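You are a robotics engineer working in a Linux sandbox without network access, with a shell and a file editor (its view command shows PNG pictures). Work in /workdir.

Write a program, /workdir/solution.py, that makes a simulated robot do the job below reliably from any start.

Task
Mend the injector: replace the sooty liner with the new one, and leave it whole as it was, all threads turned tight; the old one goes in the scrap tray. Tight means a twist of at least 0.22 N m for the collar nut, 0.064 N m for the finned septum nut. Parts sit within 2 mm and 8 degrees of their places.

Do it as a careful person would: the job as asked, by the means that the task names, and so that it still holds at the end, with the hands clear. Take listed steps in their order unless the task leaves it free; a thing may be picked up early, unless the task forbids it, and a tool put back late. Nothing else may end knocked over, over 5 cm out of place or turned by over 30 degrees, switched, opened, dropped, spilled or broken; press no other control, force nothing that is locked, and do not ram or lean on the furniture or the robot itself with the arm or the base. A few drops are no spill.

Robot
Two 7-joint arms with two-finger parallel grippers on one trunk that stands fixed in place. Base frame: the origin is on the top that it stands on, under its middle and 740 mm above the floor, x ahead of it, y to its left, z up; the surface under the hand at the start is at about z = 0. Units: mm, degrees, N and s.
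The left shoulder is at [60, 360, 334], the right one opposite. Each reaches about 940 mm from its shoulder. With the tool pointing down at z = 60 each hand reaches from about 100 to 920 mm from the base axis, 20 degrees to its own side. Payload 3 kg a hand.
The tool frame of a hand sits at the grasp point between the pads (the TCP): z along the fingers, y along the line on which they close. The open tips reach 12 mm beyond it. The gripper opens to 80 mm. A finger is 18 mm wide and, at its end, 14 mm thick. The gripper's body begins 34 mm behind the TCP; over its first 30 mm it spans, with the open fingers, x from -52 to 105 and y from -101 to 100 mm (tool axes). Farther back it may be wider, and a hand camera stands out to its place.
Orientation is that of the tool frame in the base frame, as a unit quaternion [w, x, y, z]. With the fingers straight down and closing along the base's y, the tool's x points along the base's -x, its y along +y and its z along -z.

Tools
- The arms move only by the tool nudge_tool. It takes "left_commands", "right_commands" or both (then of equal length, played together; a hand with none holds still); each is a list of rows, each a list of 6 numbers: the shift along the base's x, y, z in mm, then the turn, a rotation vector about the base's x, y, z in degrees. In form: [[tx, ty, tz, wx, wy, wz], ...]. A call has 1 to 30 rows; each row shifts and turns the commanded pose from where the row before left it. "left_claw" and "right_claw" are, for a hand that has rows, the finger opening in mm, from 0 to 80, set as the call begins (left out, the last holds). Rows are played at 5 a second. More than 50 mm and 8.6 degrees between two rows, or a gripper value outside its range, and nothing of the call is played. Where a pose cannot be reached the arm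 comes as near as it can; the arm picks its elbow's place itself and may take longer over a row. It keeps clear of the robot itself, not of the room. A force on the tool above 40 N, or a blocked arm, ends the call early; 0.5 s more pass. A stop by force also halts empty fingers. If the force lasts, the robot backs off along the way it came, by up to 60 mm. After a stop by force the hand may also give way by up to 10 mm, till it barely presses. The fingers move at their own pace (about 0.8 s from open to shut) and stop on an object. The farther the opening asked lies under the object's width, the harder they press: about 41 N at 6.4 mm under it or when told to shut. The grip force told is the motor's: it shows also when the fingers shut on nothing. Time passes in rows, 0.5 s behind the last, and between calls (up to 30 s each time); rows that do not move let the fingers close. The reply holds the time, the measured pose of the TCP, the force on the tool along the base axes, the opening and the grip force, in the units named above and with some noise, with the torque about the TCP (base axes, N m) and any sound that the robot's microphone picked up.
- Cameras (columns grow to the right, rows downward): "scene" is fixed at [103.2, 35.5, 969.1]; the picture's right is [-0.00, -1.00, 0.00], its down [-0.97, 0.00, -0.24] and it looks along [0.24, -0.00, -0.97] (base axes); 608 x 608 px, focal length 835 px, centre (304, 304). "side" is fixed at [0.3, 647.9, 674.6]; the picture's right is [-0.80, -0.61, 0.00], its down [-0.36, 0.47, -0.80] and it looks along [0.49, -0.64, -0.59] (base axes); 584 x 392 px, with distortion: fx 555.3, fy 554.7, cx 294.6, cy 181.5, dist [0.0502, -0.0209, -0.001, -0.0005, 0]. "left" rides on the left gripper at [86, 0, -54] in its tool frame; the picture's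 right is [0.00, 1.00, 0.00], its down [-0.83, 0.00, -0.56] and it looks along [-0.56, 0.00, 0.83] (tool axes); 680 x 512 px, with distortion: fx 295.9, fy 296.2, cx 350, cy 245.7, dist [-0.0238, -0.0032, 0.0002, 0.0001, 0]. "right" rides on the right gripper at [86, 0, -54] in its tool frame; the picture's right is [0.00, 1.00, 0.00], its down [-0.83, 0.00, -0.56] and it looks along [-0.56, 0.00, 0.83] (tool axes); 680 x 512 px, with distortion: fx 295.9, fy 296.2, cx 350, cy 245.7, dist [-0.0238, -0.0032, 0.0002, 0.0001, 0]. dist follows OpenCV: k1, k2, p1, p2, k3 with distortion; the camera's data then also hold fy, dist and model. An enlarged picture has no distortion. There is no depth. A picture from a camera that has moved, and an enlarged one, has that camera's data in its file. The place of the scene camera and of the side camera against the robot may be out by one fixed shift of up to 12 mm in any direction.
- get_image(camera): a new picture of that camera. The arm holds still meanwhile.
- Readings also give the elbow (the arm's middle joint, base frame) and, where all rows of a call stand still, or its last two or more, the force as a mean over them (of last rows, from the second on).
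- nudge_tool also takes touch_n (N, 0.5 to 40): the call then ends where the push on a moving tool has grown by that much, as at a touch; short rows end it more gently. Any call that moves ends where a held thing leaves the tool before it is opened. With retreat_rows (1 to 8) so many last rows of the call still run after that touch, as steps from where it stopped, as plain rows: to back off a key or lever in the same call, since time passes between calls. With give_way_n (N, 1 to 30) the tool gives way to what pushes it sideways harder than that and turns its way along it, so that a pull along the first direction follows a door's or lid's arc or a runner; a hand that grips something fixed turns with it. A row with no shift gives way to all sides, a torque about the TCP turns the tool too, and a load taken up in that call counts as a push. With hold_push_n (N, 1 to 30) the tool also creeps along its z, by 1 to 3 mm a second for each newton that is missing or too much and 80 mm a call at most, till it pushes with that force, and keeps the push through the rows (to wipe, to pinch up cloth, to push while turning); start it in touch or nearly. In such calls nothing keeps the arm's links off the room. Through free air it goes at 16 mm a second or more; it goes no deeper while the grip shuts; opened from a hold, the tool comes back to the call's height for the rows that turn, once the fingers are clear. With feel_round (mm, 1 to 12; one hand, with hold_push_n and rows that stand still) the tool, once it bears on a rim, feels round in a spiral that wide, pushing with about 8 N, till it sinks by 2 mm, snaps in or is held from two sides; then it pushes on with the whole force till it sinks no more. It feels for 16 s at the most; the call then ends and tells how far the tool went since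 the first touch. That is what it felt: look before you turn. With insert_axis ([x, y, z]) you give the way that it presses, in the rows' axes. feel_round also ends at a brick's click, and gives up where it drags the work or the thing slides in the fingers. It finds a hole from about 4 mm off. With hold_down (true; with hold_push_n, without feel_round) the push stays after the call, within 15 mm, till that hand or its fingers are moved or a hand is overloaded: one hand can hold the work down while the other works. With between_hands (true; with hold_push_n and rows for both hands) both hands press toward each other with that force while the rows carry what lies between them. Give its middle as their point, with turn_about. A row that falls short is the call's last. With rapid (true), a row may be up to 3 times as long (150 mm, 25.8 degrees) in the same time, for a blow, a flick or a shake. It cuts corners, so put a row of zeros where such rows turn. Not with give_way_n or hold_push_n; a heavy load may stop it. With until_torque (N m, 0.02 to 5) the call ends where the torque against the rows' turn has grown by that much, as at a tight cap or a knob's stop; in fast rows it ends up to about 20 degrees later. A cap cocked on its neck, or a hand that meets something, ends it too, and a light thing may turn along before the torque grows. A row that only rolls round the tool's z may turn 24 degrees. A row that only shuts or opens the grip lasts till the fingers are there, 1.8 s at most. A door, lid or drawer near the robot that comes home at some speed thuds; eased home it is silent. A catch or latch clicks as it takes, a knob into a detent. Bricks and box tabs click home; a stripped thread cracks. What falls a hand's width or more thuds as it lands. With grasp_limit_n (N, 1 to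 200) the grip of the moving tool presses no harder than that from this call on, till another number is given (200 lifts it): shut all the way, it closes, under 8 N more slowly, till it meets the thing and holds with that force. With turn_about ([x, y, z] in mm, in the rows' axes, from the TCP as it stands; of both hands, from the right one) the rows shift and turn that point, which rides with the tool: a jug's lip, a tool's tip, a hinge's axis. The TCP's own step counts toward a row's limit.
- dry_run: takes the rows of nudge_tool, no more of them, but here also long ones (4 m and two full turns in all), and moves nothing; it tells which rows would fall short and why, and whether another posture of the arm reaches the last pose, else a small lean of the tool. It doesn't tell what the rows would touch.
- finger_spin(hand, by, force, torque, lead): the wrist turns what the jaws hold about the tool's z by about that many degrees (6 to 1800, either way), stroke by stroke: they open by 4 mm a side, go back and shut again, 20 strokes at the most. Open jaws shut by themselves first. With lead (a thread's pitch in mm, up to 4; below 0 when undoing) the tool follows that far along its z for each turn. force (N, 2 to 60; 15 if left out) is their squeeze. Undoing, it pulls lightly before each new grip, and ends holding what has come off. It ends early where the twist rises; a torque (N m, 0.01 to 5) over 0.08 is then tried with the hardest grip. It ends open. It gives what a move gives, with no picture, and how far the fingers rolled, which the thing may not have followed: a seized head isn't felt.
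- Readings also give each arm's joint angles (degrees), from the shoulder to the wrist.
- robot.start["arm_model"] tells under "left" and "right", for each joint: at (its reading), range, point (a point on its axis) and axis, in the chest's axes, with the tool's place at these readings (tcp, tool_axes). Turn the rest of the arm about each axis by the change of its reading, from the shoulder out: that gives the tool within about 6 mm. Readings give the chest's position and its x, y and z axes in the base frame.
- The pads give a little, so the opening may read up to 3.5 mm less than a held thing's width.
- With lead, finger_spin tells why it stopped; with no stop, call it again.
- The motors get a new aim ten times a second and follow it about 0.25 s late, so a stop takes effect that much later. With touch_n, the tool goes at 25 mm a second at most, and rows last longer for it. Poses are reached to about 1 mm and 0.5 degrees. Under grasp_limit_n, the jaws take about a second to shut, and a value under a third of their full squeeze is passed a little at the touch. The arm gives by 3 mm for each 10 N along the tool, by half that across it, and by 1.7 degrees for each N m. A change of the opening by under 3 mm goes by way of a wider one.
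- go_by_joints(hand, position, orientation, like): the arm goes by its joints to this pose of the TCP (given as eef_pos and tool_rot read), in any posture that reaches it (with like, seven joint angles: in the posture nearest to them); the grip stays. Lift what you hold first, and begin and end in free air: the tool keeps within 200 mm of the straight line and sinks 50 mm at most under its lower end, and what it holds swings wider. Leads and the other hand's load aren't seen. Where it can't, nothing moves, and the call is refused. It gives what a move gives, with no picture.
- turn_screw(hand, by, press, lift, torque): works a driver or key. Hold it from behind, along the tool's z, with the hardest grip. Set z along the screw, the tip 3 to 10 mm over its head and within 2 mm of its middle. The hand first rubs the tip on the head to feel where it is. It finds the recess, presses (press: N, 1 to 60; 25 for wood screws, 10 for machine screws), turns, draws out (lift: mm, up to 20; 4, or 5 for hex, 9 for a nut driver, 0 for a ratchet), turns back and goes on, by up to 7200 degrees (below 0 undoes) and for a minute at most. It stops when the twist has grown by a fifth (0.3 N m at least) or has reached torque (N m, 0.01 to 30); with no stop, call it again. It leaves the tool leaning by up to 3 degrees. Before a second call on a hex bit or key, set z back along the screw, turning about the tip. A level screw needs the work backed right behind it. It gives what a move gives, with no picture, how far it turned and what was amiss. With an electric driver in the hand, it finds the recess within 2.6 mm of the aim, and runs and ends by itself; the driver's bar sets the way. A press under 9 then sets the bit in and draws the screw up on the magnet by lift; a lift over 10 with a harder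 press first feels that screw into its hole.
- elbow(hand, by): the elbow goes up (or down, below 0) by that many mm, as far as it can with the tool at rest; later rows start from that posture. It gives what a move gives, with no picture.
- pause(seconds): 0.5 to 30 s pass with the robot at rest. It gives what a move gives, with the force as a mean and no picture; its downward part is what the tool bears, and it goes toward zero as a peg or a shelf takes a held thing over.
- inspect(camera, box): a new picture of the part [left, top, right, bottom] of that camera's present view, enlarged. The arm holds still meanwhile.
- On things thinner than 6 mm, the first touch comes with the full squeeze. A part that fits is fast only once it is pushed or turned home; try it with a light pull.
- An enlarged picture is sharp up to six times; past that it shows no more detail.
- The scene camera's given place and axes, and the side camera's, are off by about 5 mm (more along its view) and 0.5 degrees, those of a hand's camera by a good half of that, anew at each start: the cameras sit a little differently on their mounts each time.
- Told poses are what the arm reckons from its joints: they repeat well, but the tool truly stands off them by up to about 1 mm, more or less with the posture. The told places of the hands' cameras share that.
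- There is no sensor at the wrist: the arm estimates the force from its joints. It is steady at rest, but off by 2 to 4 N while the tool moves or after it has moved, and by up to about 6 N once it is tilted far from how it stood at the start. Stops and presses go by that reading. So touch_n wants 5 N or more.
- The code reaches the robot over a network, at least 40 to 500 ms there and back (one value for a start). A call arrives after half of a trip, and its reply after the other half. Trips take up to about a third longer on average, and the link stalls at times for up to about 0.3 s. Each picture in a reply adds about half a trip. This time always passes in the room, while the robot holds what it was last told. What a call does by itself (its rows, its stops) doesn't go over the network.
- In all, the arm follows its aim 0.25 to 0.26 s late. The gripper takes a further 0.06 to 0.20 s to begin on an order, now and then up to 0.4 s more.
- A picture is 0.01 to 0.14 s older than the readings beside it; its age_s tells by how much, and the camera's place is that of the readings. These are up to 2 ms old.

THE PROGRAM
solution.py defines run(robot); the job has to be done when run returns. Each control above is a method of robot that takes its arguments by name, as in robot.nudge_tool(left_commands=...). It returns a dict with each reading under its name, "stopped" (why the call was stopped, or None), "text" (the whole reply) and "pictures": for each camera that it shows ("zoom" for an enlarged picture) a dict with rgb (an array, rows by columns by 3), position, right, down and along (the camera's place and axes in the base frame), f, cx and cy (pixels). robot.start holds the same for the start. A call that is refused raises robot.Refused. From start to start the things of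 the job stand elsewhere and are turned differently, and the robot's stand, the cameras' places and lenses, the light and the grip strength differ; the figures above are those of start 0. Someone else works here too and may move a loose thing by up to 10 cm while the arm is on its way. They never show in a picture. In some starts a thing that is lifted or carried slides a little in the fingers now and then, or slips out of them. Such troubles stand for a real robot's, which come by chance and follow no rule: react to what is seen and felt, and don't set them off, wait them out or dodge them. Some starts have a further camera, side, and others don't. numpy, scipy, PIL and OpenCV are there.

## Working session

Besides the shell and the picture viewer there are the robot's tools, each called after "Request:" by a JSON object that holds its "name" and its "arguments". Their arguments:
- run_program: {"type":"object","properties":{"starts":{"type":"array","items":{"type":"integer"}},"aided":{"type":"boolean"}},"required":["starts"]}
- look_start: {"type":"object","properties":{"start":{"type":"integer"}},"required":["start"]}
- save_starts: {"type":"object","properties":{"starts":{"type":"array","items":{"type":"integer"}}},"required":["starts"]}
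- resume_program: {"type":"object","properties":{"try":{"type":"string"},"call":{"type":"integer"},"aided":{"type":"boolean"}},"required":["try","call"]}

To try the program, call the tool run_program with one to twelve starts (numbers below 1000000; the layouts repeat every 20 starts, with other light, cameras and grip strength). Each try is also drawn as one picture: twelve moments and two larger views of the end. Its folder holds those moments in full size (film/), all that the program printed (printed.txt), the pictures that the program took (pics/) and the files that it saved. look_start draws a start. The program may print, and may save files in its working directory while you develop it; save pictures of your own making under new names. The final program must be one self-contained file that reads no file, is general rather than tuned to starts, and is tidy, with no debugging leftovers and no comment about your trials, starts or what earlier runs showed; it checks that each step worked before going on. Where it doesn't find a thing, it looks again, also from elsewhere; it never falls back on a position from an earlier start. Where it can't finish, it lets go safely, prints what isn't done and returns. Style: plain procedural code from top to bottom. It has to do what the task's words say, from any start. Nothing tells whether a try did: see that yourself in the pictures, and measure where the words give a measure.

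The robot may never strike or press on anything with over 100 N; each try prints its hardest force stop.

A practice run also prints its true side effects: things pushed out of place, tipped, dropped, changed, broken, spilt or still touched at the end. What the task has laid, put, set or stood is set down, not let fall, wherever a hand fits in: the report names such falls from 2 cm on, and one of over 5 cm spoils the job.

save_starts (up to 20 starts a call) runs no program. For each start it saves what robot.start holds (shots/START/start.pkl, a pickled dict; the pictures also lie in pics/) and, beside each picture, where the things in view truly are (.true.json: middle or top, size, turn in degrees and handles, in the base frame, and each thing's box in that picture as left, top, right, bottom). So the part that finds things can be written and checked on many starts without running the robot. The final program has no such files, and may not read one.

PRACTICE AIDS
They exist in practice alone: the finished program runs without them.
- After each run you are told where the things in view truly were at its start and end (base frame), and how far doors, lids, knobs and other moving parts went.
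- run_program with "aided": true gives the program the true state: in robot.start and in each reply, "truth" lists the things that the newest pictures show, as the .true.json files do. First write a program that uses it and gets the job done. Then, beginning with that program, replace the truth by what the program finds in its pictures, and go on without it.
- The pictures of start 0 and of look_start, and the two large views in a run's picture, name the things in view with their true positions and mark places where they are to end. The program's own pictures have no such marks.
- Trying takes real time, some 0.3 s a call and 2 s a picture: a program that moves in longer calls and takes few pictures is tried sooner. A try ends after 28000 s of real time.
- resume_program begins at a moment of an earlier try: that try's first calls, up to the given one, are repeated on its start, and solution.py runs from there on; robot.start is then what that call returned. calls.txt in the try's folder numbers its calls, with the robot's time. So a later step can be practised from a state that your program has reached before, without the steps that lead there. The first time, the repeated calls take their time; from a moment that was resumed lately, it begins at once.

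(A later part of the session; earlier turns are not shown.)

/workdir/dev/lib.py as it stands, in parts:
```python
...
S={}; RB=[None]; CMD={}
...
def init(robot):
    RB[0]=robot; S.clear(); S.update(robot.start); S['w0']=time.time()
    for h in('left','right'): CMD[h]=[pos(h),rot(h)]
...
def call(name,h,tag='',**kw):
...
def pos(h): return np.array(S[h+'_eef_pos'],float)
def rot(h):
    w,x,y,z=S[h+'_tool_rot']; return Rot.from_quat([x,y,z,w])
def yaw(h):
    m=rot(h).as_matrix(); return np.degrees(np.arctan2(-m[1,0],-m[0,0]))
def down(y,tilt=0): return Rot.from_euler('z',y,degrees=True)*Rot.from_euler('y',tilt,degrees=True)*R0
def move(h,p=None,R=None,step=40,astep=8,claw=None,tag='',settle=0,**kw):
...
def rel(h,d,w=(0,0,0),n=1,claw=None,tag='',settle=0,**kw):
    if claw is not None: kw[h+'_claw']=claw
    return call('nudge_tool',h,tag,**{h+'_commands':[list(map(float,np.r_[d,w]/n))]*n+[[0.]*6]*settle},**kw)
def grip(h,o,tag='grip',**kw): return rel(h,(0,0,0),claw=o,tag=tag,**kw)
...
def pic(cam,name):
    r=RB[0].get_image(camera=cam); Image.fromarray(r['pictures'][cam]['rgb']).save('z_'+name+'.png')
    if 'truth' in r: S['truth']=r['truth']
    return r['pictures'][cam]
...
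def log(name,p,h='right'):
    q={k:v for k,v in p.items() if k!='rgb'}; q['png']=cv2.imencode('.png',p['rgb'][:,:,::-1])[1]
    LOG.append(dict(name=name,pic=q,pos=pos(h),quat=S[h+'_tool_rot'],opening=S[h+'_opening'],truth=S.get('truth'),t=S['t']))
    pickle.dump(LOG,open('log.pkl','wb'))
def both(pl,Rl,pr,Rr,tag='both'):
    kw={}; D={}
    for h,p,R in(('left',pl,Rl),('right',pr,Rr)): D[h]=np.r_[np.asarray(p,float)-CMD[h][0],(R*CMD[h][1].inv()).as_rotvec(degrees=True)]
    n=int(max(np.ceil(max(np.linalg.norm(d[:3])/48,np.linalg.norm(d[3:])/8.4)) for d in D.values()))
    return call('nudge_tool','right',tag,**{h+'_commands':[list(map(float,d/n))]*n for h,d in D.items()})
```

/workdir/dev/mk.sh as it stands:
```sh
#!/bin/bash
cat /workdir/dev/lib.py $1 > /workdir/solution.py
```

View /workdir/pics/a.png

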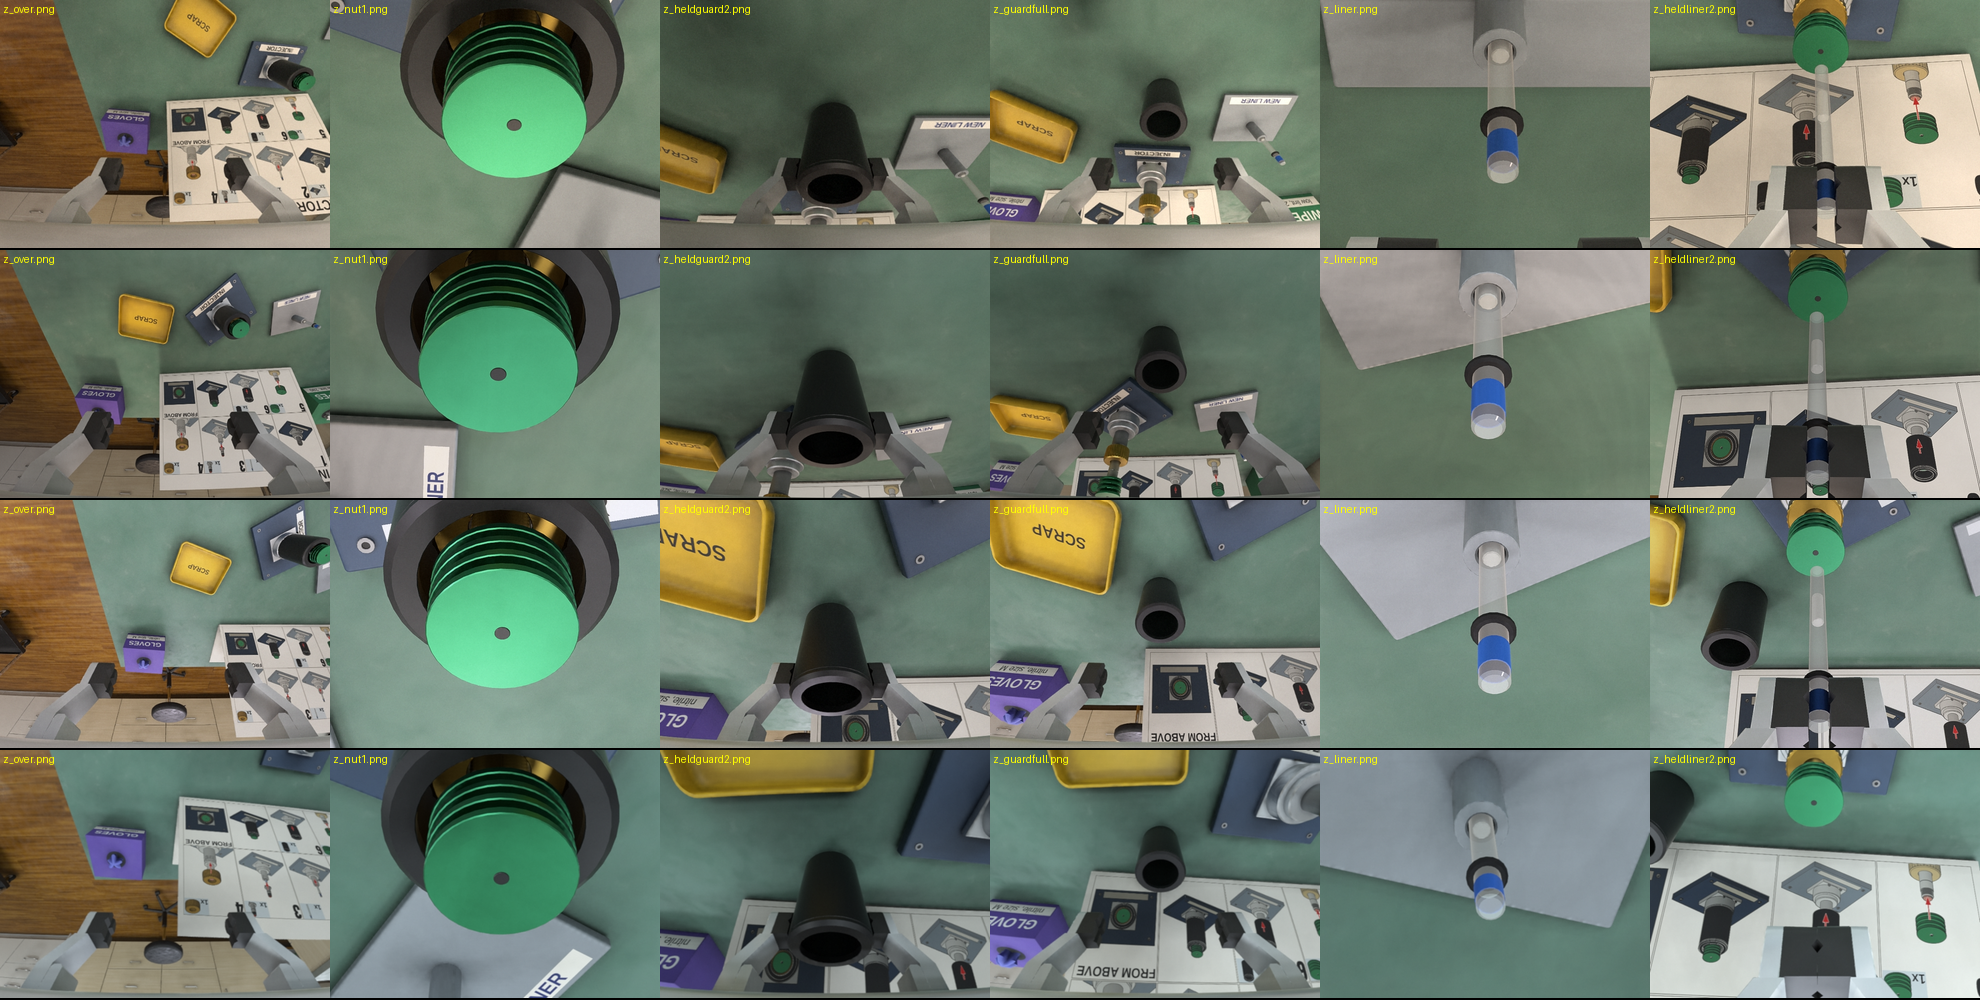

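```bash
cd /workdir; cat >> dev/lib.py <<'E'
_f=open('log.txt','w')
def print(*a): _f.write(' '.join(map(str,a))+'\n'); _f.flush()
def az(p): return np.degrees(np.arctan2(p[1]+360,p[0]-60))
def things():
    A=S['truth']['things'] if isinstance(S['truth'],dict) else S['truth']
    return {a['name']:a for a in A if 'yaw' in a and ('centre' in a or a['name'] not in [b['name'] for b in A if 'centre' in b])}
def dry(h,p,R):
    d=np.asarray(p,float)-CMD[h][0]; w=(R*CMD[h][1].inv()).as_rotvec(degrees=True)
    r=RB[0].dry_run(**{h+'_commands':[list(map(float,np.r_[d,w]))]}); return r
E
cat > dev/s2.py <<'E'
def relt(name,h='right'):
    pic(h,'tmp'); T=things(); out=[]
    if name in T:
        t=T[name]; d=rot(h).inv().apply(np.array(t['centre'])-pos(h))
        out.append(f"REL {name} t={S['t']} {np.round(d,1).tolist()} yaw {(t['yaw']-yaw(h)+180)%360-180:.0f} tilt {t['tilt']} size {t['size']} o={S[h+'_opening']} at {t['centre']}")
    else: out.append('REL %s unseen o=%s'%(name,S[h+'_opening']))
    for n,t in T.items():
        p=np.array(t.get('centre',t.get('top')))[:2]
        if n in FIRST and n not in('liner','heat guard') and np.linalg.norm(p-FIRST[n])>5: out.append(f'MOVED {n} {FIRST[n]} {p} t={S["t"]}')
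        FIRST[n]=p
    print('\n'.join(out))
FIRST={}
def run(robot):
    init(robot); h='right'; T=things()
    for n,t in T.items(): FIRST[n]=np.array(t.get('centre',t.get('top')))[:2]
    c=np.array(T['heat guard']['centre']); c[2]=0
    l=np.array(T['liner']['centre']); l[2]=0
    t=np.r_[FIRST['scrap tray'],0]; lf=T['injector leaflet']['centre']
    pl=pos('left'); pr=pos(h)
    both([pl[0],pl[1],400],down(0),[pr[0],pr[1],max(pr[2],330)],down(0))
    both([400,490,430],down(0),c+[0,0,330],down(az(c)))
    log('over',pic(h,'over'))
    move(h,c+[0,0,170],step=48,tag='look'); print(S['right_joint angles'],S['right_elbow']); relt('heat guard')
    call('elbow',h,hand=h,by=100); print(S['right_joint angles'],S['right_elbow'])
    c=np.r_[FIRST['heat guard'],0]
    move(h,c+[0,0,160],down(az(c)))
    move(h,c+[0,0,104],step=25,tag='down'); relt('heat guard')
    grip(h,0,grasp_limit_n=25)
    rel(h,(0,0,108),n=6,tag='lift'); relt('heat guard')
    best=None
    for x in range(170,460,10):
        for y in range(-150,260,10):
            p=np.array([x,y,0.]); m=min(np.linalg.norm(p-c)-140,np.linalg.norm(p-l)-110,np.linalg.norm(p-t)-115,lf[0]-96-45-x,np.hypot(x,y)-170,np.hypot(x-60,y+360)-330,np.hypot(x-60,y-360)-230)
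            sc=min(m,15)-0.05*np.linalg.norm(p-c)
            if best is None or sc>best[0]: best=(sc,p,m)
    p=best[1]
    move(h,p+[0,0,212],down(0),tag='carry'); relt('heat guard'); move(h,p+[0,0,80],tag='lower'); relt('heat guard')
    rel(h,(0,0,-24),n=4,touch_n=6,tag='touch'); grip(h,80)
    move(h,p+[0,0,220],tag='up',claw=24); relt('heat guard')
    yl=np.degrees(np.arctan2(360-l[1],60-l[0]))
    move(h,(l+c)/2+[0,0,220],down(az(l)),step=48,tag='via')
    for y in (0,45,90,yl,150,180):
        r=dry(h,l+[0,0,85],down(y)); print('DRY',round(y),{k:v for k,v in r.items() if k not in('pictures','truth')})
    yl=yl if np.hypot(l[0]-60,l[1]-360)<240 else az(l)
    move(h,l+[0,0,220],down(yl),step=48,tag='stand'); relt('liner'); print(S['right_joint angles'])
    l=np.r_[FIRST['liner'],0]
    move(h,l+[0,0,120],tag='stand'); relt('liner'); l=np.r_[FIRST['liner'],0]
    move(h,l+[0,0,85.5],step=15,tag='down'); grip(h,0,grasp_limit_n=15)
    rel(h,(0,0,140),n=6,tag='lift'); relt('liner')
    for k in range(2):
        move(h,c+[0,0,226],down(az(c)),tag='carry'); relt('liner')
        move(h,l+[0,0,226],down(yl),tag='carry'); relt('liner')
    move(h,l+[0,0,126],tag='carry'); move(h,l+[0,0,86],tag='carry',touch_n=6); grip(h,20); move(h,l+[0,0,226],tag='up',claw=80)
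    move(h,p+[0,0,200],down(0),tag='back'); relt('heat guard'); p=np.r_[FIRST['heat guard'],0]
    move(h,p+[0,0,120],tag='back'); relt('heat guard'); p=np.r_[FIRST['heat guard'],0]
    move(h,p+[0,0,64],tag='down'); grip(h,0,grasp_limit_n=25)
    move(h,p+[0,0,212],tag='lift'); relt('heat guard')
    move(h,c+[0,0,212],tag='carry'); relt('heat guard')
    move(h,c+[0,0,118],tag='on',step=20); rel(h,(0,0,-20),n=4,touch_n=15,tag='press'); relt('heat guard')
    rel(h,(0,0,6),n=6,touch_n=6,tag='pull'); relt('heat guard')
    rel(h,(0,0,-10),n=4,touch_n=15,tag='press')
    grip(h,80); rel(h,(0,0,60),n=2); relt('heat guard')
E
dev/mk.sh dev/s2.py
```

```text
(no output)
```

Request:
{"name": "run_program", "arguments": {"starts": [102,104,106,107,109,110,112,113,114,116,117,119], "aided": true}}

```text
start 102: the program ran to its end; ended at 80 s after 66 calls; force stops 0; side effects: none; picture: runs/012_start102/film.png
truly, at the start (base frame, mm): injector base middle [276.0, 74.0, 42.0], turned -116.0 degrees; liner middle [294.0, 261.0, 47.0], turned -77.0 degrees; collar nut middle [276.0, 74.0, 83.0], turned -116.0 degrees; finned septum nut middle [276.0, 74.0, 123.0], turned -116.0 degrees; heat guard middle [276.0, 74.0, 77.0], turned -116.0 degrees; scrap tray top [266.0, -115.0, 4.0], turned -101.0 degrees; injector leaflet middle [571.0, 120.0, 133.0], turned -88.0 degrees; green wipes box middle [580.0, 485.0, 40.0], turned -82.0 degrees; purple glove carton middle [580.0, -285.0, 35.0], turned -96.0 degrees; scrap tray middle [266.0, -115.0, 11.0], turned -101.0 degrees; new liner stand middle [286.0, 259.0, 21.0], turned -77.0 degrees
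truly, at the end (base frame, mm): injector base middle [276.0, 74.0, 42.0], turned -116.0 degrees; liner middle [294.0, 260.0, 47.0], turned -78.0 degrees; injector head middle [276.0, 74.0, 102.0], turned -116.0 degrees; collar nut middle [276.0, 74.0, 83.0], turned -116.0 degrees; finned septum nut middle [276.0, 74.0, 123.0], turned -116.0 degrees; heat guard middle [276.0, 74.0, 77.0], turned -180.0 degrees; scrap tray top [266.0, -115.0, 4.0], turned -101.0 degrees; new liner stand middle [286.0, 259.0, 21.0], turned -77.0 degrees; scrap tray middle [266.0, -115.0, 11.0], turned -101.0 degrees; injector leaflet middle [571.0, 120.0, 133.0], turned -88.0 degrees; green wipes box middle [580.0, 485.0, 40.0], turned -82.0 degrees

start 104: the program ran to its end; ended at 73 s after 66 calls; force stops 0; side effects: none; picture: runs/012_start104/film.png
truly, at the start (base frame, mm): injector base middle [350.0, -13.0, 42.0], turned -65.0 degrees; liner middle [288.0, 182.0, 47.0], turned -89.0 degrees; finned septum nut middle [350.0, -13.0, 123.0], turned -65.0 degrees; heat guard middle [350.0, -13.0, 77.0], turned -65.0 degrees; scrap tray top [269.0, -203.0, 4.0], turned -96.0 degrees; purple glove carton middle [580.0, -385.0, 35.0], turned -96.0 degrees; injector leaflet middle [569.0, 13.0, 133.0], turned -93.0 degrees; green wipes box middle [580.0, 385.0, 40.0], turned -82.0 degrees
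truly, at the end (base frame, mm): injector base middle [349.0, -13.0, 42.0], turned -65.0 degrees; liner middle [288.0, 182.0, 47.0], turned -89.0 degrees; injector head middle [349.0, -13.0, 102.0], turned -65.0 degrees; collar nut middle [349.0, -13.0, 83.0], turned -65.0 degrees; finned septum nut middle [349.0, -13.0, 123.0], turned -65.0 degrees; heat guard middle [349.0, -13.0, 77.0], turned -115.0 degrees; scrap tray top [269.0, -203.0, 4.0], turned -96.0 degrees; injector leaflet middle [569.0, 13.0, 133.0], turned -93.0 degrees; scrap tray middle [269.0, -203.0, 11.0], turned -96.0 degrees; new liner stand middle [280.0, 182.0, 21.0], turned -89.0 degrees; centrifuge stop key middle [451.0, 804.0, 166.0], slid to -0.0 (shut 0.0, open 2.0); green wipes box middle [580.0, 385.0, 40.0], turned -82.0 degrees; centrifuge start key middle [451.0, 844.0, 166.0], slid to -0.0 (shut 0.0, open 2.0)
truly, parts that move: centrifuge stop key slides from 0 (shut) to 2 (open) mm: -0 at the start, -0 to -0 on the way, -0 at the end; centrifuge start key slides from 0 (shut) to 2 (open) mm: -0 at the start, -0 to -0 on the way, -0 at the end

start 106: the program ran to its end; ended at 103 s after 66 calls; force stops 0; side effects: none; picture: runs/012_start106/film.png
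truly, at the start (base frame, mm): injector base middle [248.0, 70.0, 42.0], turned -128.0 degrees; liner middle [198.0, 240.0, 47.0], turned -90.0 degrees; finned septum nut middle [248.0, 70.0, 123.0], turned -128.0 degrees; heat guard middle [248.0, 70.0, 77.0], turned -128.0 degrees; scrap tray top [203.0, -150.0, 4.0], turned -86.0 degrees; green wipes box middle [480.0, 435.0, 40.0], turned -82.0 degrees; injector leaflet middle [464.0, 57.0, 133.0], turned -87.0 degrees; purple glove carton middle [480.0, -335.0, 35.0], turned -96.0 degrees; new liner stand middle [190.0, 240.0, 21.0], turned -90.0 degrees
truly, at the end (base frame, mm): injector base middle [248.0, 70.0, 42.0], turned -128.0 degrees; liner middle [197.0, 239.0, 47.0], turned -88.0 degrees; injector head middle [248.0, 70.0, 102.0], turned -128.0 degrees; collar nut middle [248.0, 70.0, 83.0], turned -128.0 degrees; finned septum nut middle [248.0, 70.0, 123.0], turned -128.0 degrees; heat guard middle [248.0, 70.0, 77.0], turned 165.0 degrees; scrap tray top [203.0, -150.0, 4.0], turned -86.0 degrees; injector leaflet middle [464.0, 57.0, 133.0], turned -87.0 degrees; new liner stand middle [190.0, 239.0, 21.0], turned -90.0 degrees; scrap tray middle [203.0, -150.0, 11.0], turned -86.0 degrees; green wipes box middle [480.0, 435.0, 40.0], turned -82.0 degrees

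start 107: the program ran to its end; ended at 75 s after 66 calls; force stops 0; side effects: none; picture: runs/012_start107/film.png
truly, at the start (base frame, mm): injector base middle [327.0, 115.0, 42.0], turned -118.0 degrees; liner middle [304.0, 278.0, 47.0], turned -88.0 degrees; collar nut middle [327.0, 115.0, 83.0], turned -118.0 degrees; finned septum nut middle [327.0, 115.0, 123.0], turned -118.0 degrees; heat guard middle [327.0, 115.0, 77.0], turned -118.0 degrees; scrap tray top [287.0, -90.0, 4.0], turned -80.0 degrees; green wipes box middle [580.0, 485.0, 40.0], turned -82.0 degrees; injector leaflet middle [555.0, 99.0, 133.0], turned -95.0 degrees; purple glove carton middle [580.0, -285.0, 35.0], turned -96.0 degrees; scrap tray middle [287.0, -90.0, 11.0], turned -80.0 degrees; new liner stand middle [296.0, 278.0, 21.0], turned -88.0 degrees
truly, at the end (base frame, mm): injector base middle [327.0, 115.0, 42.0], turned -118.0 degrees; liner middle [303.0, 278.0, 47.0], turned -86.0 degrees; injector head middle [327.0, 115.0, 102.0], turned -118.0 degrees; collar nut middle [327.0, 115.0, 83.0], turned -118.0 degrees; finned septum nut middle [327.0, 115.0, 123.0], turned -118.0 degrees; heat guard middle [327.0, 115.0, 77.0], turned -179.0 degrees; scrap tray top [287.0, -90.0, 4.0], turned -80.0 degrees; new liner stand middle [295.0, 278.0, 21.0], turned -87.0 degrees; injector leaflet middle [555.0, 99.0, 133.0], turned -95.0 degrees; scrap tray middle [287.0, -90.0, 11.0], turned -80.0 degrees; green wipes box middle [580.0, 485.0, 40.0], turned -82.0 degrees

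start 109: the program ran to its end; ended at 71 s after 66 calls; force stops 0; side effects: none; picture: runs/012_start109/film.png
truly, at the start (base frame, mm): injector base middle [320.0, 96.0, 42.0], turned -111.0 degrees; liner middle [335.0, 274.0, 47.0], turned -93.0 degrees; collar nut middle [320.0, 96.0, 83.0], turned -111.0 degrees; finned septum nut middle [320.0, 96.0, 123.0], turned -111.0 degrees; heat guard middle [320.0, 96.0, 77.0], turned -111.0 degrees; scrap tray top [342.0, -89.0, 4.0], turned -88.0 degrees; purple glove carton middle [630.0, -285.0, 35.0], turned -96.0 degrees; injector leaflet middle [591.0, 158.0, 133.0], turned -93.0 degrees; scrap tray middle [342.0, -89.0, 11.0], turned -88.0 degrees; green wipes box middle [630.0, 485.0, 40.0], turned -82.0 degrees; new liner stand middle [327.0, 275.0, 21.0], turned -93.0 degrees
truly, at the end (base frame, mm): injector base middle [320.0, 96.0, 42.0], turned -111.0 degrees; liner middle [336.0, 274.0, 47.0], turned -93.0 degrees; injector head middle [320.0, 96.0, 102.0], turned -111.0 degrees; collar nut middle [320.0, 96.0, 83.0], turned -111.0 degrees; finned septum nut middle [320.0, 96.0, 123.0], turned -111.0 degrees; heat guard middle [320.0, 96.0, 77.0], turned -172.0 degrees; scrap tray top [342.0, -89.0, 4.0], turned -88.0 degrees; new liner stand middle [328.0, 275.0, 21.0], turned -93.0 degrees; scrap tray middle [342.0, -89.0, 11.0], turned -88.0 degrees; injector leaflet middle [591.0, 158.0, 133.0], turned -93.0 degrees

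start 110: the program ran to its end; ended at 75 s after 66 calls; force stops 0; side effects: none; picture: runs/012_start110/film.png
truly, at the start (base frame, mm): injector base middle [309.0, 67.0, 42.0], turned -60.0 degrees; liner middle [298.0, 240.0, 47.0], turned -90.0 degrees; finned septum nut middle [309.0, 67.0, 123.0], turned -60.0 degrees; heat guard middle [309.0, 67.0, 77.0], turned -60.0 degrees; scrap tray top [304.0, -121.0, 4.0], turned -97.0 degrees; green wipes box middle [580.0, 435.0, 40.0], turned -82.0 degrees; injector leaflet middle [565.0, 47.0, 133.0], turned -89.0 degrees; purple glove carton middle [580.0, -335.0, 35.0], turned -96.0 degrees; new liner stand middle [290.0, 240.0, 21.0], turned -90.0 degrees; scrap tray middle [304.0, -121.0, 11.0], turned -97.0 degrees
truly, at the end (base frame, mm): injector base middle [309.0, 67.0, 42.0], turned -60.0 degrees; liner middle [297.0, 240.0, 47.0], turned -89.0 degrees; injector head middle [309.0, 67.0, 102.0], turned -60.0 degrees; collar nut middle [309.0, 67.0, 83.0], turned -60.0 degrees; finned septum nut middle [309.0, 67.0, 123.0], turned -60.0 degrees; heat guard middle [309.0, 67.0, 77.0], turned -120.0 degrees; scrap tray top [304.0, -121.0, 4.0], turned -97.0 degrees; new liner stand middle [289.0, 240.0, 21.0], turned -90.0 degrees; scrap tray middle [304.0, -121.0, 11.0], turned -97.0 degrees; injector leaflet middle [565.0, 47.0, 133.0], turned -89.0 degrees; green wipes box middle [580.0, 435.0, 40.0], turned -82.0 degrees

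start 112: the program ran to its end; ended at 77 s after 66 calls; force stops 0; side effects: none; picture: runs/012_start112/film.png
truly, at the start (base frame, mm): injector base middle [341.0, -44.0, 42.0], turned -97.0 degrees; liner middle [301.0, 110.0, 47.0], turned -89.0 degrees; collar nut middle [341.0, -44.0, 83.0], turned -97.0 degrees; finned septum nut middle [341.0, -44.0, 123.0], turned -97.0 degrees; heat guard middle [341.0, -44.0, 77.0], turned -97.0 degrees; scrap tray top [305.0, -269.0, 4.0], turned -81.0 degrees; injector leaflet middle [570.0, -112.0, 133.0], turned -93.0 degrees; purple glove carton middle [580.0, -435.0, 35.0], turned -96.0 degrees; green wipes box middle [580.0, 335.0, 40.0], turned -82.0 degrees; scrap tray middle [305.0, -269.0, 11.0], turned -81.0 degrees; new liner stand middle [293.0, 110.0, 21.0], turned -89.0 degrees
truly, at the end (base frame, mm): injector base middle [340.0, -44.0, 42.0], turned -97.0 degrees; liner middle [301.0, 110.0, 47.0], turned -89.0 degrees; injector head middle [340.0, -44.0, 102.0], turned -97.0 degrees; collar nut middle [340.0, -44.0, 83.0], turned -97.0 degrees; finned septum nut middle [340.0, -44.0, 123.0], turned -97.0 degrees; heat guard middle [340.0, -44.0, 77.0], turned -144.0 degrees; scrap tray top [305.0, -269.0, 4.0], turned -81.0 degrees; new liner stand middle [293.0, 110.0, 21.0], turned -89.0 degrees; injector leaflet middle [570.0, -112.0, 133.0], turned -93.0 degrees; scrap tray middle [305.0, -269.0, 11.0], turned -81.0 degrees

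start 113: the program ran to its end; ended at 90 s after 66 calls; force stops 1, the hardest at 95 N; side effects: none; picture: runs/012_start113/film.png
truly, at the start (base frame, mm): injector base middle [206.0, -20.0, 42.0], turned -105.0 degrees; liner middle [248.0, 140.0, 47.0], turned -90.0 degrees; collar nut middle [206.0, -20.0, 83.0], turned -105.0 degrees; finned septum nut middle [206.0, -20.0, 123.0], turned -105.0 degrees; heat guard middle [206.0, -20.0, 77.0], turned -105.0 degrees; scrap tray top [249.0, -274.0, 4.0], turned -104.0 degrees; injector leaflet middle [493.0, -63.0, 133.0], turned -88.0 degrees; purple glove carton middle [530.0, -435.0, 35.0], turned -96.0 degrees; green wipes box middle [530.0, 335.0, 40.0], turned -82.0 degrees
truly, at the end (base frame, mm): injector base middle [206.0, -20.0, 42.0], turned -105.0 degrees; liner middle [248.0, 140.0, 47.0], turned -90.0 degrees; injector head middle [206.0, -20.0, 102.0], turned -105.0 degrees; collar nut middle [206.0, -20.0, 83.0], turned -105.0 degrees; finned septum nut middle [206.0, -20.0, 123.0], turned -103.0 degrees; heat guard middle [206.0, -20.0, 78.0], turned -89.0 degrees; scrap tray top [249.0, -274.0, 4.0], turned -104.0 degrees; new liner stand middle [240.0, 140.0, 21.0], turned -90.0 degrees; injector leaflet middle [493.0, -63.0, 133.0], turned -88.0 degrees; scrap tray middle [249.0, -274.0, 11.0], turned -104.0 degrees; green wipes box middle [530.0, 335.0, 40.0], turned -82.0 degrees

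start 114: the program ran to its end; ended at 83 s after 66 calls; force stops 0; side effects: none; picture: runs/012_start114/film.png
truly, at the start (base frame, mm): injector base middle [244.0, 79.0, 42.0], turned -144.0 degrees; liner middle [298.0, 240.0, 47.0], turned -90.0 degrees; collar nut middle [244.0, 79.0, 83.0], turned -144.0 degrees; finned septum nut middle [244.0, 79.0, 123.0], turned -144.0 degrees; heat guard middle [244.0, 79.0, 77.0], turned -144.0 degrees; scrap tray top [304.0, -191.0, 4.0], turned -82.0 degrees; green wipes box middle [580.0, 435.0, 40.0], turned -82.0 degrees; injector leaflet middle [542.0, 1.0, 133.0], turned -86.0 degrees; new liner stand middle [290.0, 240.0, 21.0], turned -90.0 degrees; purple glove carton middle [580.0, -335.0, 35.0], turned -96.0 degrees; scrap tray middle [304.0, -191.0, 11.0], turned -82.0 degrees
truly, at the end (base frame, mm): injector base middle [244.0, 79.0, 42.0], turned -144.0 degrees; liner middle [297.0, 240.0, 47.0], turned -90.0 degrees; injector head middle [244.0, 79.0, 102.0], turned -144.0 degrees; collar nut middle [244.0, 79.0, 83.0], turned -144.0 degrees; finned septum nut middle [244.0, 79.0, 123.0], turned -144.0 degrees; heat guard middle [244.0, 79.0, 77.0], turned 149.0 degrees; scrap tray top [304.0, -191.0, 4.0], turned -82.0 degrees; new liner stand middle [289.0, 240.0, 21.0], turned -90.0 degrees; injector leaflet middle [542.0, 1.0, 133.0], turned -86.0 degrees; scrap tray middle [304.0, -191.0, 11.0], turned -82.0 degrees; green wipes box middle [580.0, 435.0, 40.0], turned -82.0 degrees

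start 116: the program ran to its end; ended at 73 s after 66 calls; force stops 0; side effects: none; picture: runs/012_start116/film.png
truly, at the start (base frame, mm): injector base middle [181.0, 70.0, 42.0], turned -95.0 degrees; liner middle [148.0, 222.0, 47.0], turned -103.0 degrees; collar nut middle [181.0, 70.0, 83.0], turned -95.0 degrees; finned septum nut middle [181.0, 70.0, 123.0], turned -95.0 degrees; heat guard middle [181.0, 70.0, 77.0], turned -95.0 degrees; scrap tray top [127.0, -110.0, 4.0], turned -88.0 degrees; green wipes box middle [430.0, 435.0, 40.0], turned -82.0 degrees; injector leaflet middle [405.0, 26.0, 133.0], turned -94.0 degrees; purple glove carton middle [430.0, -335.0, 35.0], turned -96.0 degrees
truly, at the end (base frame, mm): injector base middle [181.0, 70.0, 42.0], turned -95.0 degrees; liner middle [148.0, 222.0, 47.0], turned -103.0 degrees; injector head middle [181.0, 70.0, 102.0], turned -95.0 degrees; collar nut middle [181.0, 70.0, 83.0], turned -95.0 degrees; finned septum nut middle [181.0, 70.0, 123.0], turned -95.0 degrees; heat guard middle [181.0, 70.0, 77.0], turned -170.0 degrees; scrap tray top [127.0, -110.0, 4.0], turned -88.0 degrees; new liner stand middle [140.0, 224.0, 21.0], turned -103.0 degrees; injector leaflet middle [405.0, 26.0, 133.0], turned -94.0 degrees; scrap tray middle [127.0, -110.0, 11.0], turned -88.0 degrees; green wipes box middle [430.0, 435.0, 40.0], turned -82.0 degrees

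start 117: the program ran to its end; ended at 69 s after 66 calls; force stops 0; side effects: none; picture: runs/012_start117/film.png
truly, at the start (base frame, mm): injector base middle [330.0, 76.0, 42.0], turned -133.0 degrees; liner middle [299.0, 273.0, 47.0], turned -79.0 degrees; collar nut middle [330.0, 76.0, 83.0], turned -133.0 degrees; finned septum nut middle [330.0, 76.0, 123.0], turned -133.0 degrees; heat guard middle [330.0, 76.0, 77.0], turned -133.0 degrees; scrap tray top [297.0, -117.0, 4.0], turned -100.0 degrees; injector leaflet middle [563.0, 153.0, 133.0], turned -93.0 degrees; purple glove carton middle [580.0, -285.0, 35.0], turned -96.0 degrees; green wipes box middle [580.0, 485.0, 40.0], turned -82.0 degrees; new liner stand middle [291.0, 271.0, 21.0], turned -79.0 degrees
truly, at the end (base frame, mm): injector base middle [329.0, 76.0, 42.0], turned -133.0 degrees; liner middle [300.0, 273.0, 47.0], turned -79.0 degrees; injector head middle [329.0, 76.0, 102.0], turned -133.0 degrees; collar nut middle [329.0, 76.0, 83.0], turned -133.0 degrees; finned septum nut middle [329.0, 76.0, 123.0], turned -133.0 degrees; heat guard middle [329.0, 76.0, 77.0], turned 169.0 degrees; scrap tray top [297.0, -117.0, 4.0], turned -100.0 degrees; injector leaflet middle [563.0, 153.0, 133.0], turned -93.0 degrees; scrap tray middle [297.0, -117.0, 11.0], turned -100.0 degrees; new liner stand middle [292.0, 271.0, 21.0], turned -79.0 degrees; green wipes box middle [580.0, 485.0, 40.0], turned -82.0 degrees

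start 119: the program ran to its end; ended at 76 s after 66 calls; force stops 1, the hardest at 40 N; side effects: none; picture: runs/012_start119/film.png
truly, at the start (base frame, mm): injector base middle [380.0, 42.0, 42.0], turned -94.0 degrees; liner middle [331.0, 214.0, 47.0], turned -89.0 degrees; injector head middle [380.0, 42.0, 102.0], turned -94.0 degrees; collar nut middle [380.0, 42.0, 83.0], turned -94.0 degrees; finned septum nut middle [380.0, 42.0, 123.0], turned -94.0 degrees; heat guard middle [380.0, 42.0, 77.0], turned -94.0 degrees; scrap tray top [305.0, -124.0, 4.0], turned -109.0 degrees; purple glove carton middle [630.0, -335.0, 35.0], turned -96.0 degrees; injector leaflet middle [600.0, 63.0, 133.0], turned -84.0 degrees; green wipes box middle [630.0, 435.0, 40.0], turned -82.0 degrees; scrap tray middle [305.0, -124.0, 11.0], turned -109.0 degrees; new liner stand middle [323.0, 214.0, 21.0], turned -89.0 degrees
truly, at the end (base frame, mm): injector base middle [380.0, 42.0, 42.0], turned -94.0 degrees; liner middle [330.0, 215.0, 47.0], turned -89.0 degrees; injector head middle [380.0, 42.0, 102.0], turned -94.0 degrees; collar nut middle [380.0, 42.0, 83.0], turned -94.0 degrees; finned septum nut middle [380.0, 42.0, 123.0], turned -94.0 degrees; heat guard middle [380.0, 42.0, 78.0], turned -99.0 degrees; scrap tray top [305.0, -124.0, 4.0], turned -109.0 degrees; injector leaflet middle [600.0, 63.0, 133.0], turned -84.0 degrees; new liner stand middle [323.0, 214.0, 21.0], turned -89.0 degrees; scrap tray middle [305.0, -124.0, 11.0], turned -109.0 degrees
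```

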